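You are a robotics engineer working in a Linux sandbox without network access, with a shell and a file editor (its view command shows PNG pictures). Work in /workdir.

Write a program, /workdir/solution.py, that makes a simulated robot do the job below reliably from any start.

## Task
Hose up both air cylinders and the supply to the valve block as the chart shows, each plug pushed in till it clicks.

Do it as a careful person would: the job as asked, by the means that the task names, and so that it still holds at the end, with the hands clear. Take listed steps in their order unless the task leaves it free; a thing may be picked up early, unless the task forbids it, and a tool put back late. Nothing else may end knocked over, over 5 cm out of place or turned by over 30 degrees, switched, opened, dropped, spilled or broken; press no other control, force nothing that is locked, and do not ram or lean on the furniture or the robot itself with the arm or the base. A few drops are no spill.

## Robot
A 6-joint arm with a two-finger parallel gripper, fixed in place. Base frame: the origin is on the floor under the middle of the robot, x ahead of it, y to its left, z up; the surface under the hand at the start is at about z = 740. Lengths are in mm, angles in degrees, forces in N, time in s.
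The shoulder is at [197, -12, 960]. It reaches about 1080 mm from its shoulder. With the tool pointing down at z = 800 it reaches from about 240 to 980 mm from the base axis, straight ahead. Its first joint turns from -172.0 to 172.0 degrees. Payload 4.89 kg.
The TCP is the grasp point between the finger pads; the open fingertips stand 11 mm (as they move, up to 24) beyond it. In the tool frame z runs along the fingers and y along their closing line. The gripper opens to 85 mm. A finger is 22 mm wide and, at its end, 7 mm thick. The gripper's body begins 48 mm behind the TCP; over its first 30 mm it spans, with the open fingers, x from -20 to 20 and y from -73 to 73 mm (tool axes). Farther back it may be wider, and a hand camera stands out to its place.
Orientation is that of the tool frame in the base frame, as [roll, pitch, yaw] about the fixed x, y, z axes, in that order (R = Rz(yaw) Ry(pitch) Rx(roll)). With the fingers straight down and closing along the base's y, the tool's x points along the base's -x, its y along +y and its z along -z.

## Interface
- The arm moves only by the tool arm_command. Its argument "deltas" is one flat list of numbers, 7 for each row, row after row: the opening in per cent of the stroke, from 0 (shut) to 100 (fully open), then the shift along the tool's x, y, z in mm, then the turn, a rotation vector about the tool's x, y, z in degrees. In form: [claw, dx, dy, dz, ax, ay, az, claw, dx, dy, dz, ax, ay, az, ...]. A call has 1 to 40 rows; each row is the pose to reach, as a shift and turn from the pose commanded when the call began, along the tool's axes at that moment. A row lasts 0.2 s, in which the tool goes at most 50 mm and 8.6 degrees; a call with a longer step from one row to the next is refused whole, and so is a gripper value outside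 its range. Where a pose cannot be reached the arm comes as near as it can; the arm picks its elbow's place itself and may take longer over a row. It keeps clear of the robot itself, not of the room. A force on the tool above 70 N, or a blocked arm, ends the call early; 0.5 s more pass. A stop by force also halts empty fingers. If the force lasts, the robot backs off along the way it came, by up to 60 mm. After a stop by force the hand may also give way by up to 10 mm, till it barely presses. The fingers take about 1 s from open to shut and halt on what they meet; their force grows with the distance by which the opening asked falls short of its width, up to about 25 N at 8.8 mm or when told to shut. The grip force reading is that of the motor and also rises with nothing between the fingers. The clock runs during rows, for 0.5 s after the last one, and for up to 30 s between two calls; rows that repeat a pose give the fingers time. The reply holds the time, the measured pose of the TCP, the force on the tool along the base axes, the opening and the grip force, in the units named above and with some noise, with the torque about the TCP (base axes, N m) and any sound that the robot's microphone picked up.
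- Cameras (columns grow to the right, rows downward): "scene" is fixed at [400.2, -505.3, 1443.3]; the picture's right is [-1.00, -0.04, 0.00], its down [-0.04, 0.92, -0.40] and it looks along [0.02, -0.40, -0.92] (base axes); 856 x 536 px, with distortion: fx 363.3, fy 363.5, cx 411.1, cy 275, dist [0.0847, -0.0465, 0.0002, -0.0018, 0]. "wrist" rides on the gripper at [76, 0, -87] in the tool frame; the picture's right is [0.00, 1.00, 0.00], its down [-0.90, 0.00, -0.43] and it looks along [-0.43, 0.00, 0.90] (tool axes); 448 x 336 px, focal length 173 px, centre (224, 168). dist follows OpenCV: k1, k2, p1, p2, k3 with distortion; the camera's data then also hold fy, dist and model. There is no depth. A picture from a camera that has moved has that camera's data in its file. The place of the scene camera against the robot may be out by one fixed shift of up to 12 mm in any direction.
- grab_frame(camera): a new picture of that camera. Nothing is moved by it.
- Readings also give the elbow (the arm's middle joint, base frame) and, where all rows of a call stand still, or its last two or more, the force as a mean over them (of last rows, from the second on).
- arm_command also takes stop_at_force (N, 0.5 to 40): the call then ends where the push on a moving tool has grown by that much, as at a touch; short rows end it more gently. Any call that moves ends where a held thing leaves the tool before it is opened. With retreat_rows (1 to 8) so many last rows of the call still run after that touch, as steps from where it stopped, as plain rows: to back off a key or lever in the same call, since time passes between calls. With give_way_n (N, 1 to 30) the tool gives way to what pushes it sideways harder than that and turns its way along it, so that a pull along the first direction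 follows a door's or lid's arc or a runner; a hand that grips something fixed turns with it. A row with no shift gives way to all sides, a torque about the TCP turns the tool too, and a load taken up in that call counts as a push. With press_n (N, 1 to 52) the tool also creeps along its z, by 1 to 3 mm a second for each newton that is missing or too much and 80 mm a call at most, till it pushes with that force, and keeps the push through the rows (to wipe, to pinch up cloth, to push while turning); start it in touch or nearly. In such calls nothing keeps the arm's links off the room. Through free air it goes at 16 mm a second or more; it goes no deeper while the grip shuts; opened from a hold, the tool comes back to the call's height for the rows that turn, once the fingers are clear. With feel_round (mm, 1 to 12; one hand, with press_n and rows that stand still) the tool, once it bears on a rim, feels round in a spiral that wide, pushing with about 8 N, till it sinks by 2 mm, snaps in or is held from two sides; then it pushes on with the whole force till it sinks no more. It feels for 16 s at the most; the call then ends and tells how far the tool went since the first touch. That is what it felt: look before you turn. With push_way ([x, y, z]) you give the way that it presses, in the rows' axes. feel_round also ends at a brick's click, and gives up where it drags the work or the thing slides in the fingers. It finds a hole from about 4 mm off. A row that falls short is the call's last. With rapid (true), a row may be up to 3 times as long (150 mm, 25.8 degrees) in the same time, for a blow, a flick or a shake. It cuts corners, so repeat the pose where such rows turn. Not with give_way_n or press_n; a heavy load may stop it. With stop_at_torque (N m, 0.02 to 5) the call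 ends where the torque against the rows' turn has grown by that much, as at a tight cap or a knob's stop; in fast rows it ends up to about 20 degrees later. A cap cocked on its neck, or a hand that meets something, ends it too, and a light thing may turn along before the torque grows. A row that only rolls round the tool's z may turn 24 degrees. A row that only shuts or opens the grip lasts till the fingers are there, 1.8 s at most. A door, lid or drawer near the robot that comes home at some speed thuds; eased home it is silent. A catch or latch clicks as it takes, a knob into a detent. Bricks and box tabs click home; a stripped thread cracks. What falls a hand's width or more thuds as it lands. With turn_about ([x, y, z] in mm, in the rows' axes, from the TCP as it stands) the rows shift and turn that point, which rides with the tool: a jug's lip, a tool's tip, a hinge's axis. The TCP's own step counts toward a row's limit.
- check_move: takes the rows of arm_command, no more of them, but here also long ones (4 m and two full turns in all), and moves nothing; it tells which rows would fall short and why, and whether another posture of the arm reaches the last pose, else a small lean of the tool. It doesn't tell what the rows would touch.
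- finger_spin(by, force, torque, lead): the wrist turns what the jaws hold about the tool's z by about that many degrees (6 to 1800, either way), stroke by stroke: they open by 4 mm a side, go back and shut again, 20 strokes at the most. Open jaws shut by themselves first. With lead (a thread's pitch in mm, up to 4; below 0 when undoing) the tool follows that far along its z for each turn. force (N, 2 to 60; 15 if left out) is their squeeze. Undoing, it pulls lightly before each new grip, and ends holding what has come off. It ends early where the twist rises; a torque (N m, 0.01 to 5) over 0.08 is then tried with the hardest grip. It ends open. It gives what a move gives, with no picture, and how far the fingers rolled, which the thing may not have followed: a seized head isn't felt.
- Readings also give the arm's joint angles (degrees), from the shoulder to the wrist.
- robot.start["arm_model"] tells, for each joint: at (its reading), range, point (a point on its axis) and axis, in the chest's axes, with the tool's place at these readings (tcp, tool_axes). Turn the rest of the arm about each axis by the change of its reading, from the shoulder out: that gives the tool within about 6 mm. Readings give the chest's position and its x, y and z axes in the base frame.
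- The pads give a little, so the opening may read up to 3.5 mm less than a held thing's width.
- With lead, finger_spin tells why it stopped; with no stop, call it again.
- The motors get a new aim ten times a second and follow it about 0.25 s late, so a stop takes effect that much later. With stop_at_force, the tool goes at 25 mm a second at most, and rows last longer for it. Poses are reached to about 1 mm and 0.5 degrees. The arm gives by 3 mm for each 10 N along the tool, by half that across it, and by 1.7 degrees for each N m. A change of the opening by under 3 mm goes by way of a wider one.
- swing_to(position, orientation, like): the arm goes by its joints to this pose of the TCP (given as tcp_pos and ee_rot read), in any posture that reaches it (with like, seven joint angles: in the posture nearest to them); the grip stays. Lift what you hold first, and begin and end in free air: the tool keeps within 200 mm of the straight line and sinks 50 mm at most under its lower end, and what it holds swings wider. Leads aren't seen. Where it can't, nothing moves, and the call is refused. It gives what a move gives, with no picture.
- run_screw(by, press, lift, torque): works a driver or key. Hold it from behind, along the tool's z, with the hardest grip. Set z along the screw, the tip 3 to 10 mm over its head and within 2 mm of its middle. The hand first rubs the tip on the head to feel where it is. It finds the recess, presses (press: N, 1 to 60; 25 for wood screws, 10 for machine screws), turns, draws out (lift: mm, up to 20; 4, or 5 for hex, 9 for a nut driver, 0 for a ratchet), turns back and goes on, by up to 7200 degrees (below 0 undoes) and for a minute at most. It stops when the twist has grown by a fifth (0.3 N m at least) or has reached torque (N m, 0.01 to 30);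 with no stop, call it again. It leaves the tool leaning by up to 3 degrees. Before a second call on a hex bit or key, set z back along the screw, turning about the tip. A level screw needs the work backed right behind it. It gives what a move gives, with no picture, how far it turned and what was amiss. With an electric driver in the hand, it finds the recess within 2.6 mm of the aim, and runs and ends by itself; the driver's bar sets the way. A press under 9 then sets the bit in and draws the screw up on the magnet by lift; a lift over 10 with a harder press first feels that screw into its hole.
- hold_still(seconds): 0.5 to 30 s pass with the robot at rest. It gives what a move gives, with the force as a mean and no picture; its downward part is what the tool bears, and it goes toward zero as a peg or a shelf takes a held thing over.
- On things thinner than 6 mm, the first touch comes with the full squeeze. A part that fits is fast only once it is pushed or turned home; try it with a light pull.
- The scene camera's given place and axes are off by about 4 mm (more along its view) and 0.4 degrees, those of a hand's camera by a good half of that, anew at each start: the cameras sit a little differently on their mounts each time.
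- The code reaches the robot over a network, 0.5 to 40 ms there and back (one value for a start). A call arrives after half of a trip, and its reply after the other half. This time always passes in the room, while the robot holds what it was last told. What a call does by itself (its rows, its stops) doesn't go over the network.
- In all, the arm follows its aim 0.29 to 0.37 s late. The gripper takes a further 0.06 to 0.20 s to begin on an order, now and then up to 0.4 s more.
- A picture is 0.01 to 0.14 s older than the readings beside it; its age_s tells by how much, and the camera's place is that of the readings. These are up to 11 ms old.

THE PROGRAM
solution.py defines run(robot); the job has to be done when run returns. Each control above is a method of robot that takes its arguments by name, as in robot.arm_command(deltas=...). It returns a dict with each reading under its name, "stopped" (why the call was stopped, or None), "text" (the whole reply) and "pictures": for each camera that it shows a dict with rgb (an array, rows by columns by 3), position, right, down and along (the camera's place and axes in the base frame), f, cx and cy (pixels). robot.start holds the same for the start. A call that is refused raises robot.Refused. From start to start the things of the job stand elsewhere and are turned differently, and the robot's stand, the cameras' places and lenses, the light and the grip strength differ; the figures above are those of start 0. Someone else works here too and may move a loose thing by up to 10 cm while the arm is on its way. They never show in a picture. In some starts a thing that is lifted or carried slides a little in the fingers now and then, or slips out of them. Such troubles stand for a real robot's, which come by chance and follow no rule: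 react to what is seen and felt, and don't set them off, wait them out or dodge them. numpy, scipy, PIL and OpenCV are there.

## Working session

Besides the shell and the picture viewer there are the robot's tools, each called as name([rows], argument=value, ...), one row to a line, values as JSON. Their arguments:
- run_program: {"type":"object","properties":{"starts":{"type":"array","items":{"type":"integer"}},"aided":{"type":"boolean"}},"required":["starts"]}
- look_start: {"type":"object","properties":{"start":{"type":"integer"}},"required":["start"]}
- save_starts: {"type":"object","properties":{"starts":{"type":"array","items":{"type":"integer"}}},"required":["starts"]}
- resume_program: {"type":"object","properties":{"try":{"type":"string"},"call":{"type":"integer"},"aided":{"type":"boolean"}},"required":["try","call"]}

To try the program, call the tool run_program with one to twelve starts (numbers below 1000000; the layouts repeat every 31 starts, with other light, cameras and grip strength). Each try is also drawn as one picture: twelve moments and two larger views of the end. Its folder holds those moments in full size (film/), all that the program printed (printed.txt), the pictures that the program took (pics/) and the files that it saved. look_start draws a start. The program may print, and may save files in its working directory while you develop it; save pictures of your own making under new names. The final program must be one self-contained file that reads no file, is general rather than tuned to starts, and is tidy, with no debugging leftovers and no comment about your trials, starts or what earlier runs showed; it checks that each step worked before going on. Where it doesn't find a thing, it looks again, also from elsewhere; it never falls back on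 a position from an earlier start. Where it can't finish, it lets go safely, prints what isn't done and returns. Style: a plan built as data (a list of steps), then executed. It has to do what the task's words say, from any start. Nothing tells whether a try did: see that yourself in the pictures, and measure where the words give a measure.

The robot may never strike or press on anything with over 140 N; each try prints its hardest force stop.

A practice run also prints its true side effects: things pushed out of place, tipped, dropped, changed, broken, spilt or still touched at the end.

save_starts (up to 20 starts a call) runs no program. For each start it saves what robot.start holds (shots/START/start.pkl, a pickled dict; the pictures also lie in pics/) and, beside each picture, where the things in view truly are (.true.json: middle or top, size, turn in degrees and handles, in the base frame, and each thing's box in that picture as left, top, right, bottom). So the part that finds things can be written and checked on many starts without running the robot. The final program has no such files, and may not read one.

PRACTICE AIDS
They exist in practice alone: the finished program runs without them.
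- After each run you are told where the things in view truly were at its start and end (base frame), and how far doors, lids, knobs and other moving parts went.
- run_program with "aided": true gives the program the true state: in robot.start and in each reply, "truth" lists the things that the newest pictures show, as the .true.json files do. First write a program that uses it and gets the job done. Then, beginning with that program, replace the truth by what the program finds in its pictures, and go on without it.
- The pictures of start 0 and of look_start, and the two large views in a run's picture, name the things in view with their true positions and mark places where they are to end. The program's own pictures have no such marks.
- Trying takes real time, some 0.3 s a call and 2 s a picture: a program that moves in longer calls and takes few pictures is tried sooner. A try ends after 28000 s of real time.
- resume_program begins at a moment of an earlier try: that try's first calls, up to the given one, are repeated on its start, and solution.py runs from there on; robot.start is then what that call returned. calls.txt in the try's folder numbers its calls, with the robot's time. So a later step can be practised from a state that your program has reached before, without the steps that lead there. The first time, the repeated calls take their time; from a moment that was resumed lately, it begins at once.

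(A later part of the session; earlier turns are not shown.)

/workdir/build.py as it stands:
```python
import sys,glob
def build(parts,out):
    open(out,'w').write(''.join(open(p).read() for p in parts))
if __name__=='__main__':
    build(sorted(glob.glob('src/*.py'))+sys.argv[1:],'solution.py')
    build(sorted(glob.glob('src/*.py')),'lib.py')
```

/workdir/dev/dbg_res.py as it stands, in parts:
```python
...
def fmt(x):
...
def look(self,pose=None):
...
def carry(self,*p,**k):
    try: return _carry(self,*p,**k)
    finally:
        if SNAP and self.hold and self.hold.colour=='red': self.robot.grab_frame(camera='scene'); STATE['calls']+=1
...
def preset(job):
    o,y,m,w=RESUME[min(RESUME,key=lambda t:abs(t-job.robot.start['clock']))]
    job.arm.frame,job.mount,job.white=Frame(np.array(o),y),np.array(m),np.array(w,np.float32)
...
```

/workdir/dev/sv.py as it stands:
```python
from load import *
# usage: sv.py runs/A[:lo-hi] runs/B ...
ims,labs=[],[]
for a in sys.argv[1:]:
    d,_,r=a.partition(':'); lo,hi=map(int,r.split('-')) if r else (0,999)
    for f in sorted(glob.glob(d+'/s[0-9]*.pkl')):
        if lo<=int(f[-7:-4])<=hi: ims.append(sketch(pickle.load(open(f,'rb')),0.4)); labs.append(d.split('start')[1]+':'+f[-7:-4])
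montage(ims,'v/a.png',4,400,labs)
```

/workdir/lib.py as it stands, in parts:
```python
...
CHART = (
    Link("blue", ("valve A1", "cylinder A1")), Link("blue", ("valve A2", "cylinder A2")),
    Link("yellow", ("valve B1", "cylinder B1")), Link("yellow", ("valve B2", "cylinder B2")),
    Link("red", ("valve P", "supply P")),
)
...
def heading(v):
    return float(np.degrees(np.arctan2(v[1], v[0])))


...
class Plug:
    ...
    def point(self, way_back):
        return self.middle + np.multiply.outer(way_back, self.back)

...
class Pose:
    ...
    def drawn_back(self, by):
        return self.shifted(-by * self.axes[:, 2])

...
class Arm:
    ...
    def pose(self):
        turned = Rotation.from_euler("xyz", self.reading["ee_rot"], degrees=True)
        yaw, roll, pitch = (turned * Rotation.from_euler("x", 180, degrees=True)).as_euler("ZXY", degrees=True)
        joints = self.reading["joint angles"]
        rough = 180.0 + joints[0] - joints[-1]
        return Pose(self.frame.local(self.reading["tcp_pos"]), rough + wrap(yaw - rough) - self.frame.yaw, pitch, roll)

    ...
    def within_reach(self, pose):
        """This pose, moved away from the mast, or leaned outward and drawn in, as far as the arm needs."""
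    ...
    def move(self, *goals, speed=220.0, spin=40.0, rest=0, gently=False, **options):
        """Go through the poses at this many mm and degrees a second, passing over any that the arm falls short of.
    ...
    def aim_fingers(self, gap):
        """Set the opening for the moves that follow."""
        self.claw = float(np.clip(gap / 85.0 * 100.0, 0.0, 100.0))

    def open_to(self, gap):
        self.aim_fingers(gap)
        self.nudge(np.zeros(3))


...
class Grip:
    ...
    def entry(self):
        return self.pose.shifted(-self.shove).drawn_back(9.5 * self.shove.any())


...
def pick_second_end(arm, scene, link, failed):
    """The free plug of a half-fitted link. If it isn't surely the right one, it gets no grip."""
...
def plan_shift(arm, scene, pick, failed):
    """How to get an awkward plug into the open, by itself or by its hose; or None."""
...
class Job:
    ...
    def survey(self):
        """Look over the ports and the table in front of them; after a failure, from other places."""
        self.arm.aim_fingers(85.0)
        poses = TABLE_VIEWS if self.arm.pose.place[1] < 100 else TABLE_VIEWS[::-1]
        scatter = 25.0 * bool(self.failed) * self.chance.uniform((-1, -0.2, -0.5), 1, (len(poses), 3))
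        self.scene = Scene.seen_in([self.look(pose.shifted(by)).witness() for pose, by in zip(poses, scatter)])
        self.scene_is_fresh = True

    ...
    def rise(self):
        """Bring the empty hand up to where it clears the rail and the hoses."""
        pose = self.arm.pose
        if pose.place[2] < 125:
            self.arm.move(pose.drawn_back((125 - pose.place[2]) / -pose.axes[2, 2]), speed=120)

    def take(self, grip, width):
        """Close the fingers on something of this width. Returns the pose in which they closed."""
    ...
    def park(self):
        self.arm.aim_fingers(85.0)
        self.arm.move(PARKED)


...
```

resume_program(try="012_start128", call=378)

```text
start 128: the program ran to its end; ended at 947 s after 169 calls; force stops 0; side effects: none; picture: runs/016_start128/film.png
truly, at the start (base frame, mm): red air hose middle [496.0, -418.0, 743.0]; red hose plug middle [809.0, -452.0, 747.0], turned -5.0 degrees; red hose plug middle [183.0, -385.0, 747.0], turned 0.0 degrees; yellow air hose middle [540.0, -397.0, 746.0]; yellow hose plug middle [770.0, -387.0, 747.0], turned 5.0 degrees; yellow hose plug middle [313.0, -429.0, 748.0], turned -166.0 degrees; yellow air hose middle [547.0, -491.0, 744.0]; yellow hose plug middle [776.0, -517.0, 747.0], turned -2.0 degrees; yellow hose plug middle [319.0, -466.0, 747.0], turned -4.0 degrees; blue air hose middle [730.0, -482.0, 744.0]; blue hose plug middle [888.0, -508.0, 747.0], turned -10.0 degrees; blue hose plug middle [573.0, -457.0, 747.0], turned -8.0 degrees; blue air hose middle [393.0, -522.0, 744.0]; blue hose plug middle [553.0, -512.0, 747.0], turned 2.0 degrees; blue hose plug middle [234.0, -531.0, 747.0], turned 5.0 degrees
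truly, at the end (base frame, mm): red air hose middle [733.0, -428.0, 761.0]; red hose plug middle [550.0, -567.0, 787.0], turned -174.0 degrees; red hose plug middle [910.0, -568.0, 787.0], turned 179.0 degrees; yellow air hose middle [687.0, -455.0, 766.0]; yellow hose plug middle [788.0, -568.0, 787.0], turned -1.0 degrees; yellow hose plug middle [584.0, -568.0, 787.0], turned 6.0 degrees; yellow air hose middle [414.0, -456.0, 765.0]; yellow hose plug middle [516.0, -568.0, 787.0], turned -171.0 degrees; yellow hose plug middle [312.0, -568.0, 787.0], turned 80.0 degrees; blue air hose middle [657.0, -479.0, 779.0]; blue hose plug middle [692.0, -567.0, 787.0], turned 177.0 degrees; blue hose plug middle [618.0, -567.0, 787.0], turned 170.0 degrees; blue air hose middle [447.0, -480.0, 779.0]; blue hose plug middle [482.0, -567.0, 787.0], turned -173.0 degrees; blue hose plug middle [408.0, -568.0, 787.0], turned -112.0 degrees
All five hoses are plugged in at both ends.
wall 355 cpu 36 pics 59 ['r:the plug is not where it', 'r:the plug is not where it']
```

```bash
cd /workdir && sed -n 1,62p runs/015_start128/log.txt | cut -c1-215; python3 dev/sv.py runs/015_start128:0-110; grep -E -B3 -A1 '^! look' runs/016_start128/log.txt | cut -c1-200
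```

```text
> survey [call 0]
< survey None pics 1-9
    [('r', 49.3, False)] {'b': 11.8, 'y': 11.6, 'r': 10000.0} 9 10.0 10.2 9.4 8.6 10.1 9.5 9.1 9.5 9.6
> plug_in the red hose from valve P to supply P [call 18]
= pick_second_end None
! plug_in no plug of that hose is clearly in sight pics 10-9
> let_go [call 18]
> survey [call 18]
< survey None pics 10-18
    [('r', 51.7, False)] {'b': 11.7, 'y': 11.7, 'r': 10000.0} 9 10.0 9.9 9.5 8.6 10.0 9.9 9.1 9.2 9.6
> plug_in the red hose from valve P to supply P [call 36]
= pick_second_end Pick(Plug(red [ 338.6  302.2 -335. ] y0 r0.0 s0.00) valve P None lane None)
= plan_shift Shift(Grip(Pose[347.6 265.9  24.9][94.  0.  0.] gap 18 cost 0 shove 0) w6 to Pose[234.6 215.8  25.7][158.6   0.    0. ] run Pose[-104.   227.1   25.7][180.   0.   0.])
> shift Shift(Grip(Pose[347.6 265.9  24.9][94.  0.  0.] gap 18 cost 0 shove 0) w6 to Pose[234.6 215.8  25.7][158.6   0.    0. ] run Pose[-104.   227.1   25.7][180.   0.   0.]) [call 36]
    #37 t829 Pose[348.3 266.3 138.2][94.  -0.1 -0.2] F [-0.7 -0.4  0.3] gap 18.6   
> take Grip(Pose[347.6 265.9  24.9][94.  0.  0.] gap 18 cost 0 shove 0) 6.5 [call 37]
    #38 t831 Pose[347.5 265.9  42.1][93.9 -0.2 -0.1] F [ 0.3 -0.3 -0.2] gap 18.6   
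    #39 t833 Pose[346.5 265.5  24.2][93.9  0.   0.3] F [0.6 0.2 1.1] gap 18.6   {'stop_at_force': 6}
    #40 t834 Pose[348.5 266.7  25. ][93.9  0.   0.3] F [ 0.5 -0.1  0.1] gap 18.6   
    #41 t835 Pose[348.4 266.6  25.1][93.9 -0.2 -0.1] F [-0.3  0.3  0. ] gap 4.5   
< take Pose[348.5 266.7  25. ][93.9  0.   0.3] 
    #42 t841 Pose[234.6 214.7  40.6][158.8   0.2   0.1] F [-0.2  0.5  0.3] gap 4.5   {'stop_at_force': 7}
    #43 t842 Pose[234.3 215.6  26. ][158.8   0.1   0.1] F [ 0.5 -0.1 -0.2] gap 4.5   {'stop_at_force': 4}
    #44 t844 Pose[234.3 215.7  26.2][158.7   0.1   0.1] F [ 0.5 -0.   0.3] gap 10.7   
    #45 t846 Pose[216.1 219.5  27.3][165.4   0.    0.1] F [ 3.1 -3.7  0.7] gap 12.1 stopped in row 6: the force on the tool changed by as much as was asked; the commanded pose now lies on the row's line, as far alon
    #46 t848 Pose[216.  218.6  28.1][165.5  -0.1   0. ] F [ 1.1 -1.   0.5] gap 23.9   
> let_go [call 46]
    #47 t850 Pose[216.4 222.5 123.3][166.   -0.1   0. ] F [0.2 0.5 0.6] gap 24.1   
> survey [call 47]
< survey None pics 19-27
    [('r', 40.3, False)] {'b': 11.4, 'y': 11.8, 'r': 10000.0} 9 10.1 9.9 9.1 8.8 10.1 9.6 9.0 9.1 9.8
> plug_in the red hose from valve P to supply P [call 65]
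= pick_second_end Pick(Plug(red [ 247.4  303.4 -310. ] y0 r0.0 s0.00) valve P None lane None)
= plan_shift Shift(Grip(Pose[261.8 273.9  31.5][118.   0.   0.] gap 18 cost 0 shove 0) w6 to Pose[205.7 223.9  25.7][167.7   0.    0. ] run Pose[-94.  227.3  25.7][180.   0.   0.])
> shift Shift(Grip(Pose[261.8 273.9  31.5][118.   0.   0.] gap 18 cost 0 shove 0) w6 to Pose[205.7 223.9  25.7][167.7   0.    0. ] run Pose[-94.  227.3  25.7][180.   0.   0.]) [call 65]
    #66 t879 Pose[259.9 273.9 141.9][118.2   0.1   0.1] F [ 0.1 -0.4  0.2] gap 18.7   
> take Grip(Pose[261.8 273.9  31.5][118.   0.   0.] gap 18 cost 0 shove 0) 6.5 [call 66]
    #67 t881 Pose[262.  274.5  49.3][117.7   0.    0.1] F [0.3 0.5 0.9] gap 18.7   
    #68 t883 Pose[262.2 273.6  31.3][118.1  -0.1   0.2] F [-0.2  0.3  0.5] gap 18.7   {'stop_at_force': 6}
    #69 t884 Pose[262.2 273.6  31.3][118.1  -0.1  -0.4] F [ 0.2  0.3 -0.1] gap 5.0   
< take Pose[262.2 273.6  31.3][118.1  -0.1   0.2] 
    #70 t888 Pose[206.  224.1  41. ][167.6  -0.3   0.1] F [ 0.8 -0.5  1. ] gap 5.0   {'stop_at_force': 7}
    #71 t890 Pose[206.  224.   26.9][167.5   0.3   0.1] F [ 0.4 -0.6  0.8] gap 5.0   {'stop_at_force': 4}
    #72 t891 Pose[205.9 224.1  26.1][167.5   0.3   0.1] F [0.4 0.4 0.3] gap 11.7   
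    #73 t893 Pose[181.6 224.4  26.7][176.1  -0.1   0.1] F [ 3.6 -3.7  0.7] gap 12.7 stopped in row 8: the force on the tool changed by as much as was asked; the commanded pose now lies on the row's line, as far alon
    #74 t895 Pose[181.9 224.6  27.2][175.9   0.    0.2] F [ 1.7 -1.2  0.3] gap 24.3   
> let_go [call 74]
    #75 t896 Pose[181.6 227.  123.1][176.9  -0.3  -0.2] F [0.1 0.7 0. ] gap 24.3   
> survey [call 75]
< survey None pics 28-36
    [('r', 57.0, False)] {'b': 11.7, 'y': 11.7, 'r': 10000.0} 9 10.1 10.0 9.6 8.8 9.9 9.6 9.6 9.8 9.8
> plug_in the red hose from valve P to supply P [call 93]
= pick_second_end Pick(Plug(red [ 253.6  304.5 -310. ] y0 r0.0 s0.00) valve P None lane None)
= plan_shift Shift(Grip(Pose[293.4 224.4  37.3][118.   0.   0.] gap 18 cost 0 shove 0) w6 to Pose[261.9 203.5  25.7][149.6   0.    0. ] run Pose[-94.  227.3  25.7][180.   0.   0.])
> shift Shift(Grip(Pose[293.4 224.4  37.3][118.   0.   0.] gap 18 cost 0 shove 0) w6 to Pose[261.9 203.5  25.7][149.6   0.    0. ] run Pose[-94.  227.3  25.7][180.   0.   0.]) [call 93]
    #94 t927 Pose[293.  224.7 147.4][117.9   0.2   0.2] F [-0.1  1.   0.3] gap 18.2   
> take Grip(Pose[293.4 224.4  37.3][118.   0.   0.] gap 18 cost 0 shove 0) 6.5 [call 94]
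    #95 t929 Pose[292.7 224.8  55.8][117.9  -0.1  -0.2] F [ 0.4 -0.3 -0.4] gap 18.2   
    #96 t930 Pose[293.5 223.9  53.6][118.4  -0.1   0.3] F [ 0.1  0.3 -0.3] gap 18.2   
    #97 t931 Pose[293.6 225.3  37.7][117.9  -0.1  -0.2] F [-0.5 -0.2 -0.2] gap 18.2   {'stop_at_force': 6}
    #98 t932 Pose[292.7 224.5  38. ][117.9  -0.1  -0.2] F [-0.3 -0.2  0.5] gap 18.2   
    #99 t933 Pose[292.8 224.5  38. ][117.9  -0.1  -0.2] F [ 0.1 -0.1 -0.2] gap 4.7   
> plug_in the red hose from valve P to supply P [call 71]
= pick_second_end Pick(Plug(red [-141.4  266.3    8.2] y349 r-15.8 s0.85) valve P Grip(Pose[-130.   264.1   24.7][-10.8   0.    0. ] gap 27 cost 0 shove 0) lane None)
> look_closely Plug(red [-141.4  266.3    8.2] y349 r-15.8 s0.85) Grip(Pose[-130.   264.1   24.7][-10.8   0.    0. ] gap 27 cost 0 shove 0) [call 71]
! look_closely the plug is not where it was pics 23-25
! plug_in the plug is not where it was pics 23-25
--
> plug_in the red hose from valve P to supply P [call 96]
= pick_second_end Pick(Plug(red [-136.   283.     8.2] y348 r3.2 s0.86) valve P Grip(Pose[-124.3  280.6   25.1][-11.9   0.    0. ] gap 27 cost 0 shove 0) lane None)
> look_closely Plug(red [-136.   283.     8.2] y348 r3.2 s0.86) Grip(Pose[-124.3  280.6   25.1][-11.9   0.    0. ] gap 27 cost 0 shove 0) [call 96]
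! look_closely the plug is not where it was pics 35-37
! plug_in the plug is not where it was pics 35-37
```

View /workdir/v/a.png

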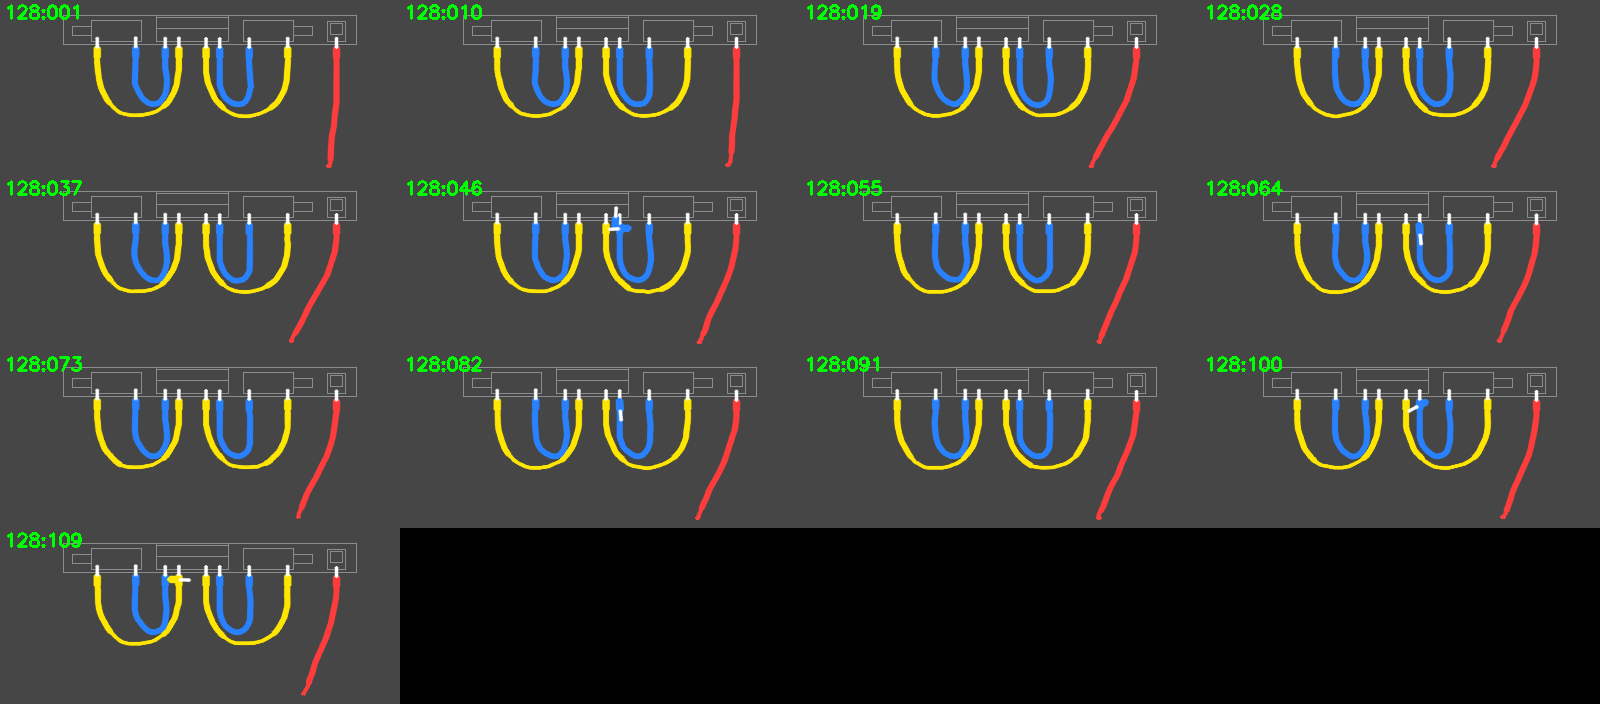

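View /workdir/runs/015_start128/film.png

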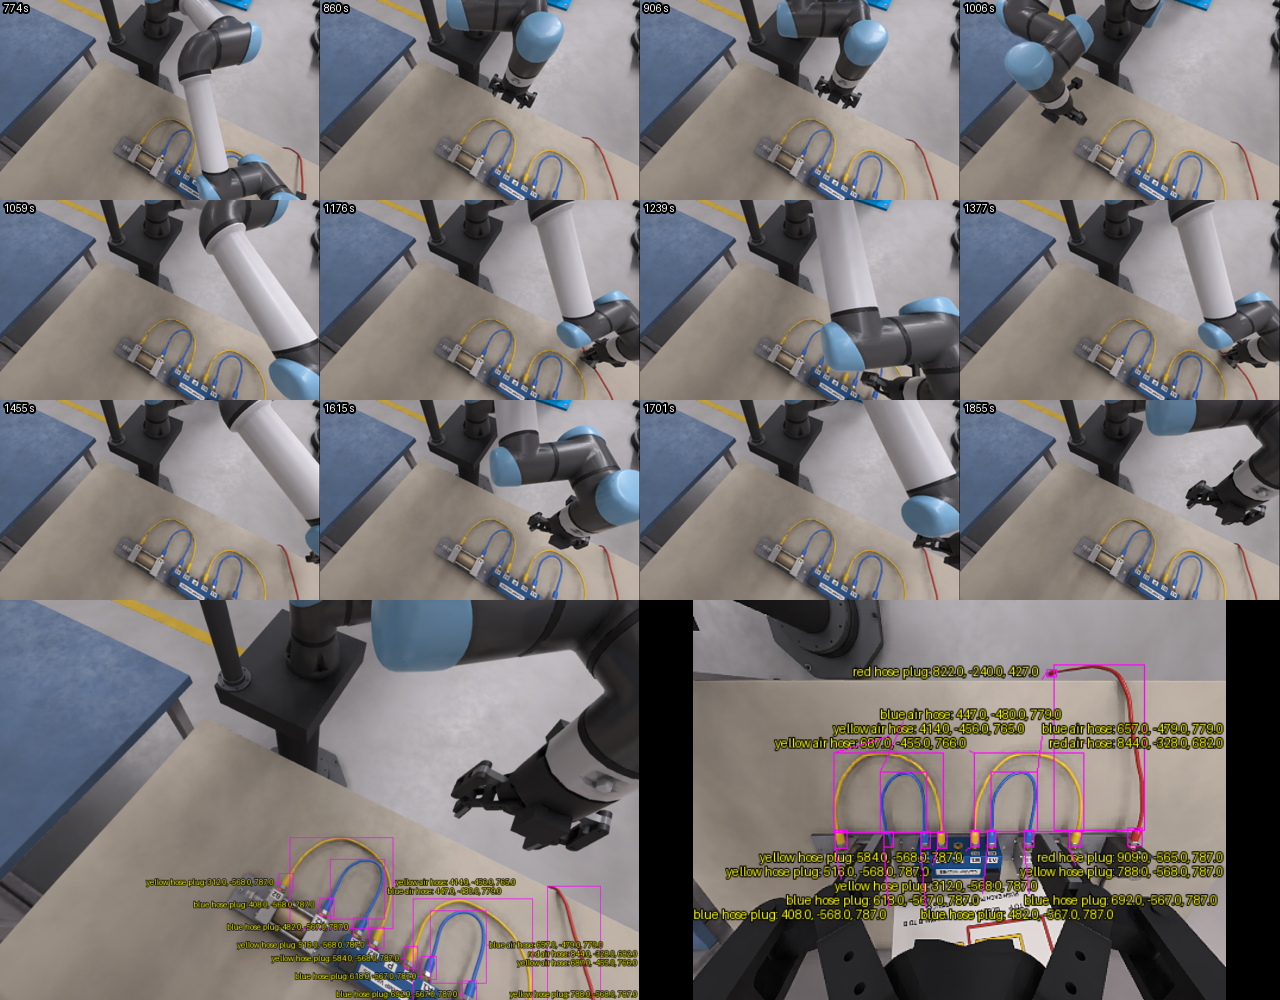

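```bash
cd /workdir && grep -E '^    \[|press_again' runs/015_start128/log.txt | awk '{print $NF}' | tr '\n' ' '; cat > dev/exp1.py <<'E'

def run(robot):
    job=Job(robot); preset(job); arm=job.arm
    for gap,off,lim in ((30,-15,12),(30,10,12),(40,-40,14)):
        job.survey(); link=CHART[4]
        pick=pick_second_end(arm,job.scene,link,[np.zeros(3)])
        if not pick.hose.overhangs: print('up',fmt(pick)); break
        s=plan_shift(arm,job.scene,pick,[]); src=pick.hose.ends[0].point(70.)
        for p in [s.goal]+s.run: p.yaw=heading(p.place-src)+off
        arm.aim_fingers(s.grip.gap); arm.move(arm.within_reach(s.grip.entry.drawn_back(110)))
        job.take(s.grip,s.width); job.carry(s.grip.pose.drawn_back(14),s.goal.drawn_back(14),wary=True)
        arm.move(s.goal.drawn_back(1),speed=25,stop_at_force=4); arm.open_to(gap)
        for k in range(0,len(s.run),2):
            ok=arm.move(*s.run[k:k+2],speed=25,stop_at_force=lim)
            if k%4==0: job.look()
            if not ok: break
        job.look(); job.rise()
    job.park()
E
python3 build.py dev/dbg_res.py dev/exp1.py
```

```text
9.6 9.6 9.8 9.8 10.1 10.1 10.5 11.2 11.5 11.8 12.2 12.2 12.8 12.8 14.0 405] 9.4 9.9 10.2 10.5 10.6 10.8 11.1 11.5 11.6 12.2 
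```

resume_program(try="012_start128", call=430)

```text
start 128: the program ran to its end; ended at 925 s after 101 calls; force stops 0; side effects: none; picture: runs/017_start128/film.png
truly, at the start (base frame, mm): red air hose middle [496.0, -418.0, 743.0]; red hose plug middle [809.0, -452.0, 747.0], turned -5.0 degrees; red hose plug middle [183.0, -385.0, 747.0], turned 0.0 degrees; yellow air hose middle [540.0, -397.0, 746.0]; yellow hose plug middle [770.0, -387.0, 747.0], turned 5.0 degrees; yellow hose plug middle [313.0, -429.0, 748.0], turned -166.0 degrees; yellow air hose middle [547.0, -491.0, 744.0]; yellow hose plug middle [776.0, -517.0, 747.0], turned -2.0 degrees; yellow hose plug middle [319.0, -466.0, 747.0], turned -4.0 degrees; blue air hose middle [730.0, -482.0, 744.0]; blue hose plug middle [888.0, -508.0, 747.0], turned -10.0 degrees; blue hose plug middle [573.0, -457.0, 747.0], turned -8.0 degrees; blue air hose middle [393.0, -522.0, 744.0]; blue hose plug middle [553.0, -512.0, 747.0], turned 2.0 degrees; blue hose plug middle [234.0, -531.0, 747.0], turned 5.0 degrees
truly, at the end (base frame, mm): red air hose middle [685.0, -409.0, 756.0]; red hose plug middle [382.0, -351.0, 748.0], turned 86.0 degrees; red hose plug middle [909.0, -568.0, 787.0], turned -178.0 degrees; yellow air hose middle [687.0, -456.0, 764.0]; yellow hose plug middle [788.0, -568.0, 787.0], turned -1.0 degrees; yellow hose plug middle [584.0, -568.0, 787.0], turned 6.0 degrees; yellow air hose middle [414.0, -456.0, 765.0]; yellow hose plug middle [516.0, -568.0, 787.0], turned -171.0 degrees; yellow hose plug middle [312.0, -568.0, 787.0], turned 80.0 degrees; blue air hose middle [657.0, -479.0, 779.0]; blue hose plug middle [692.0,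 -567.0, 787.0], turned 178.0 degrees; blue hose plug middle [618.0, -567.0, 787.0], turned 170.0 degrees; blue air hose middle [447.0, -480.0, 779.0]; blue hose plug middle [482.0, -567.0, 787.0], turned -173.0 degrees; blue hose plug middle [408.0, -568.0, 787.0], turned -112.0 degrees
up Pick(Plug(red [-167.9  225.7    8.3] y-5 r-2.3 s0.98) valve P Grip(Pose[-156.   224.5   24.7][-5.4  0.   0. ] gap 27 cost 0 shove 0) lane None)
```

```bash
cd /workdir && wc -l src/*.py && cat src/f_plan.py
```

```text
  189 src/a_geom.py
   95 src/b_rail.py
  286 src/c_hoses.py
  169 src/d_arm.py
  132 src/e_grip.py
  254 src/f_plan.py
  316 src/g_task.py
 1441 total


# ------------------------------------------------------------------ what to do next

@dataclass
class Scene:
    """What a look over the table showed. `fitted` holds each link's plugs that stand in its ports;
    `margins` tells for each colour how sure it is which plugs belong together."""
    hoses: list = field(default_factory=list)
    plugs: list = field(default_factory=list)
    fitted: dict = field(default_factory=dict)
    margins: dict = field(default_factory=dict)

    @classmethod
    def seen_in(cls, views):
        scene, evidence = cls(), Evidence(views)
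        for link in CHART:
            scene.fitted[link] = list(filter(None, (plug_in_port(views, link.colour, port) for port in link.ports)))
            scene.plugs += scene.fitted[link]
        for colour in COLOURS:
            fitted = [ends for link, ends in scene.fitted.items() if link.colour == colour]
            hoses, plugs, scene.margins[colour] = find_hoses(evidence, colour, fitted)
            scene.hoses += [hose if hose.ends[1] else hose.with_guessed_end() for hose in hoses if hose]
            scene.plugs += plugs
        return scene

    def is_done(self, link):
        return sum(not plug.is_proud for plug in self.fitted[link]) == 2

    @property
    def bows(self):
        return [hose for hose in self.hoses if all(end.port for end in hose.ends)]

    def apart_from(self, hose):
        return balls([other.path for other in self.hoses if other is not hose],
                     [plug for plug in self.plugs if plug not in hose.ends])

    def around(self, hose, plug, way_back=0.0):
        """Everything but a plug and the stretch of its hose that lies this far behind it."""
        path = hose.path_from(plug)
        path = path[np.abs(PLUG_HALF + Hose.STEP * np.arange(len(path)) - way_back) > 45]
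        return np.concatenate([self.apart_from(hose), balls([path], [hose.other(plug)])])

    def inside_bows(self, points):
        """How deep each point lies inside the bows of the finished hoses, seen from above; below 0 outside."""
        outlines = [np.float32(np.r_[bow.path[:1] * (1, -1, 1), bow.path, bow.path[-1:] * (1, -1, 1)][:, :2]) for bow in self.bows]
        return np.array([max((cv2.pointPolygonTest(outline, (float(x), float(y)), True) for outline in outlines), default=-FAR)
                         for x, y, _ in points])

    def is_threaded(self, hose, plug):
        """Whether the plug lies inside a bow that its hose passes under, so that lifting it would hook the bow."""
        for bow in self.bows:
            if Scene([bow]).inside_bows(plug.point([SLEEVE_GRIP]))[0] > 0:
                gaps, nearest = cKDTree(bow.path[:, :2]).query(hose.path[:, :2])
                if (bow.path[nearest, 2] > hose.path[:, 2] - 3)[gaps < 5].any():
                    return True
        return False

    def spot_costs(self, arm, hose, middles, yaws):
        """How ill each of these places would suit for taking up a plug of this hose."""
        others = np.concatenate([self.apart_from(hose)[:, :2], [[FAR, FAR]]])
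        body = middles[:, None] + bearing(yaws)[:, None] * np.array([-15.0, 5, 25])[:, None]
        room = cKDTree(others).query(body[..., :2])[0].min(1)
        return (3 * np.maximum(0, 36 - room) + 5 * np.maximum(0, self.inside_bows(middles) + 30)
                + 4 * np.maximum(0, np.abs(middles[:, 1] - 170) - 85)
                + 3 * np.maximum(0, np.abs(middles[:, 0] - 30) - 440) + 1.5 * arm.overreach(middles)
                + 3 * np.maximum(0, np.abs(wrap(yaws - 90)) - 120))


@dataclass
class Lay:
    """How a hanging hose is laid down before its first plug goes to `port`: straight along the rail
    and `lane` in front of it, with its tail toward the link's other port."""
    link: Link
    port: str
    lane: float

    @property
    def side(self):
        return np.sign((PORTS[self.link.other(self.port)] - PORTS[self.port]) @ ALONG)

    @property
    def length(self):
        return HOSE_LENGTH[self.link.colour]

    @property
    def hanging_height(self):
        return self.length + 95

    @property
    def tails(self):
        """Where the free plug may come to lie once the first is in. A short hose springs outward till it meets another."""
        outermost = max(self.lane + 15, 215 if self.length < 300 else 0)
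        return np.array([self.spot(self.length - 60, PLUG_RADIUS) + way * OUT for way in np.arange(10, outermost - self.lane + 5, 10)])

    def spot(self, way, height):
        return np.array([PORTS[self.port] @ ALONG + self.side * way, self.lane, height])

    def poses(self, pitch):
        """From hanging over the tail's place, down along an arc that keeps the hose stretched."""
        arc = [self.spot(self.length - 95 - (self.length - 45) * sine, LOW_HEIGHT + (self.length + 10 - LOW_HEIGHT) * cosine)
               for cosine, sine, _ in bearing(np.arange(0, 91, 15))]
        return [Pose(place, 90 - 90 * self.side, pitch) for place in [self.spot(self.length - 95, self.hanging_height), *arc]]

    def cost(self, arm, scene, hose):
        hanging = self.poses(0.0)[0]
        last_stretch = [self.spot(self.length - way, 0.0) for way in range(60, 170, 10)]
        return (scene.spot_costs(arm, hose, self.tails, np.full(len(self.tails), 90 + 90 * self.side)).max()
                + 2 * np.linalg.norm(arm.within_reach(hanging).place - hanging.place)
                + 4 * (scene.inside_bows(last_stretch) > -10).sum() + 0.25 * abs(self.lane - 145))


@dataclass
class Pick:
    """A plug and the port it is meant for. `grip` is None if it lies awkwardly; only a first end has a `lay`."""
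    hose: Hose
    plug: Plug
    port: str
    grip: Grip
    lay: Lay = None


def failures_at(point, failed):
    return sum(np.linalg.norm((point - place)[:2]) < 25 for place in failed)


def usable_grip(arm, scene, hose, plug, port):
    return None if scene.is_threaded(hose, plug) else grip_for_port(arm, plug, port, scene.around(hose, plug))


def next_link(arm, scene, colour):
    """A half-fitted link, else the one whose tail can't well be laid outward and needs the room in the middle."""
    links = [link for link in CHART if link.colour == colour and not scene.is_done(link)]
    return max(links, key=lambda link: (len(scene.fitted[link]), arm.overreach(Lay(link, link.ports[0], 145).tails[0])), default=None)


def pick_first_end(arm, scene, link, failed):
    """The best plug to begin a link with, minding that the link's bow will cover what lies in front of its ports."""
    low, high = sorted(PORTS[port] @ ALONG for port in link.ports)
    options, later = [], {}
    for hose in scene.hoses:
        if hose.ends[0].colour != link.colour or hose.ends[0].port:
            continue
        for port in link.ports:
            lays = [Lay(link, port, lane) for lane in range(110, 231, 10)]
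            lay_cost, lay = min(((lay.cost(arm, scene, hose), lay) for lay in lays), key=lambda pair: pair[0])
            for plug in hose.ends:
                grip = usable_grip(arm, scene, hose, plug, port)
                cost = (2 * grip.cost if grip else 700 - 200 * plug.score) + 150 * failures_at(plug.middle, failed)
                covered = low - 40 < plug.middle[0] < high + 40 and plug.middle[1] < 0.35 * lay.length + 80
                later[hose] = min(later.get(hose, FAR), 500 if covered else cost)
                options.append((cost + lay_cost + 15 * (abs(wrap(plug.yaw - 90 + 90 * lay.side)) > 90),
                                Pick(hose, plug, port, grip, lay)))
    return min(options, key=lambda option: option[0] - 0.8 * later[option[1].hose], default=(0, None))[1]


def pick_second_end(arm, scene, link, failed):
    """The free plug of a half-fitted link. If it isn't surely the right one, it gets no grip."""
    anchor, = scene.fitted[link]
    hose = next(hose for hose in scene.hoses if hose.ends[0] is anchor)
    plug, port = hose.ends[1], link.other(anchor.port)
    sure = plug.score and scene.margins[link.colour] > 3
    if not sure and not failed:
        return None
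    return Pick(hose, plug, port, usable_grip(arm, scene, hose, plug, port) if sure else None)


def resting_curves(anchor, other_port):
    """The curves in which a hose stays lying when it leaves a port toward the other's side, each up to
    the middle of its free plug. Tighter ones would spring open."""
    way = np.arange(0, HOSE_LENGTH[anchor.colour] + PLUG_HALF + 1, Hose.STEP)
    side = np.sign((PORTS[other_port] - anchor.middle) @ ALONG)
    start = anchor.point(PLUG_HALF) * (1, 1, 0) + PLUG_RADIUS * UP
    curves = []
    for radius, bend in itertools.product((130, 150, 170, 190, 215), (50, 60, 70, 80, 90, 100, 110)):
        steps = Hose.STEP * bearing(90 - side * np.minimum(np.degrees(way / radius), bend))
        curves.append(start + np.cumsum(steps, 0) - steps)
    return np.array([curve for curve in curves if curve[:, 1].max() < TABLE_EDGE - 25])


@dataclass
class Shift:
    """Pinch something of this width at `point`, and take it to `goal`. From there the hand may go on
    through the poses of `run`, with the hose sliding between its fingers."""
    grip: Grip
    width: float
    point: np.ndarray
    goal: Pose
    run: list


def free_moves(arm, scene, pick, point, yaw, on_plug):
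    """Where a point of a loose hose might be dragged, as (cost, place, turn, run)."""
    hose, plug = pick.hose, pick.plug
    ways, lengths, turns = (v.ravel() for v in np.meshgrid(
        np.arange(0, 360, 20.0), (35, 60, 90, 130, 180), (0, -20, 20, -45, 45)))
    shifts = bearing(ways) * lengths[:, None]
    near_ends, far_ends = (point + shifts + np.hypot(*offset[:2]) * bearing(heading(offset) + turns)
                           for offset in (plug.middle - point, hose.other(plug).middle - point))
    costs = (scene.spot_costs(arm, hose, near_ends, plug.yaw + turns) + 0.15 * lengths + 0.3 * np.abs(turns)
             + (0.0 if on_plug else 0.6) * np.maximum(0, -shifts @ bearing(yaw))
             + 2 * np.maximum(0, far_ends[:, 1] - (TABLE_EDGE - 45)))
    return [(cost, point + shift, by, []) for cost, shift, by in zip(costs, shifts, turns)]


def tethered_moves(arm, scene, pick, way_back, yaw):
    """The same for a half-fitted hose. If it hangs over the table's edge, a drag alone won't
    bring its end up, so the fingers run on along the curve to the plug."""
    hose, moves = pick.hose, []
    others = cKDTree(np.concatenate([scene.apart_from(hose)[:, :2], [[FAR, FAR]]]))
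    for curve in resting_curves(hose.ends[0], pick.port):
        at = max(2, len(curve) - 1 - int(way_back / Hose.STEP))
        yaws = np.array([heading(step) for step in curve[:-2] - curve[2:]])[at - 2:]
        turns = wrap(yaws - yaw)
        run = list(zip(curve[at:], turns))[4:-5:4] if hose.overhangs else []
        end, end_yaw = (curve[-1], yaws[-1]) if run else (curve[at] - way_back * bearing(yaws[0]), yaws[0])
        room = min((others.query(place[:2])[0] for place, _ in run), default=FAR)
        cost = scene.spot_costs(arm, hose, end[None], np.array([end_yaw]))[0] + 6 * max(0, 26 - room)
        moves.append((cost, curve[at], turns[0], run))
    return moves


def plan_shift(arm, scene, pick, failed):
    """How to get an awkward plug into the open, by itself or by its hose; or None."""
    hose, plug = pick.hose, pick.plug
    line = np.concatenate([plug.point([0.0, 5, 10, 15, 20]), hose.path_from(plug)])
    threaded = scene.is_threaded(hose, plug)
    best_cost, best = FAR, None
    for index in (2, *range(8, len(line) - 14, 3)):
        way_back, on_plug = index * Hose.STEP, index == 2
        if best_cost < 0.4 * way_back:
            break
        point = plug.point(SLEEVE_GRIP) if on_plug else line[index]
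        if (on_plug and not plug.score or line[index - 2:index + 12, 1].max() > TABLE_EDGE - 10 and not on_plug
                or threaded and scene.inside_bows([point])[0] > -10):
            continue
        yaw = heading(line[index + 2] - line[index - 2])
        radius, rolls = (PLUG_RADIUS, (0, -10, 10, -15, 15, -20, 20)) if on_plug else (HOSE_RADIUS, (0, -5, 5, -10, 10))
        grips = grips_at(arm, point, (tool_yaw(yaw), tool_yaw(yaw + 180)), radius, scene.around(hose, plug, way_back),
                         (0, 10, -10, 20, -20, 28), rolls)
        if not grips:
            continue
        pose = grips[0].pose
        moves = (tethered_moves(arm, scene, pick, way_back, yaw) if hose.ends[0].port
                 else free_moves(arm, scene, pick, point, yaw, on_plug))
        for cost, place, by, run in sorted(moves, key=lambda move: move[0])[:120]:
            cost += (grips[0].cost + 0.4 * way_back + 60 * failures_at(point, failed) + 50 * failures_at(place, failed)
                     + (0 if run else 4 * max(0, 30 - np.linalg.norm((place - point)[:2]))))
            goal = Pose(np.r_[(place + pose.place - point)[:2], min(pose.place[2], 34.0)], *(pose.angles + (by, 0, 0)))
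            poses = [Pose(np.r_[spot[:2], FINGERTIP + 1.7], pose.yaw + angle) for spot, angle in [(place, by), *run]] if run else [goal]
            if (cost < best_cost and all(map(arm.reaches, poses)) and room_for_hand(poses[0], 30.0, RAIL_SKIN) > 5
                    and scene.inside_bows([place])[0] < -15):
                best_cost, best = cost, Shift(grips[0], 2 * radius, point, poses[0], poses[1:])
    return best
```

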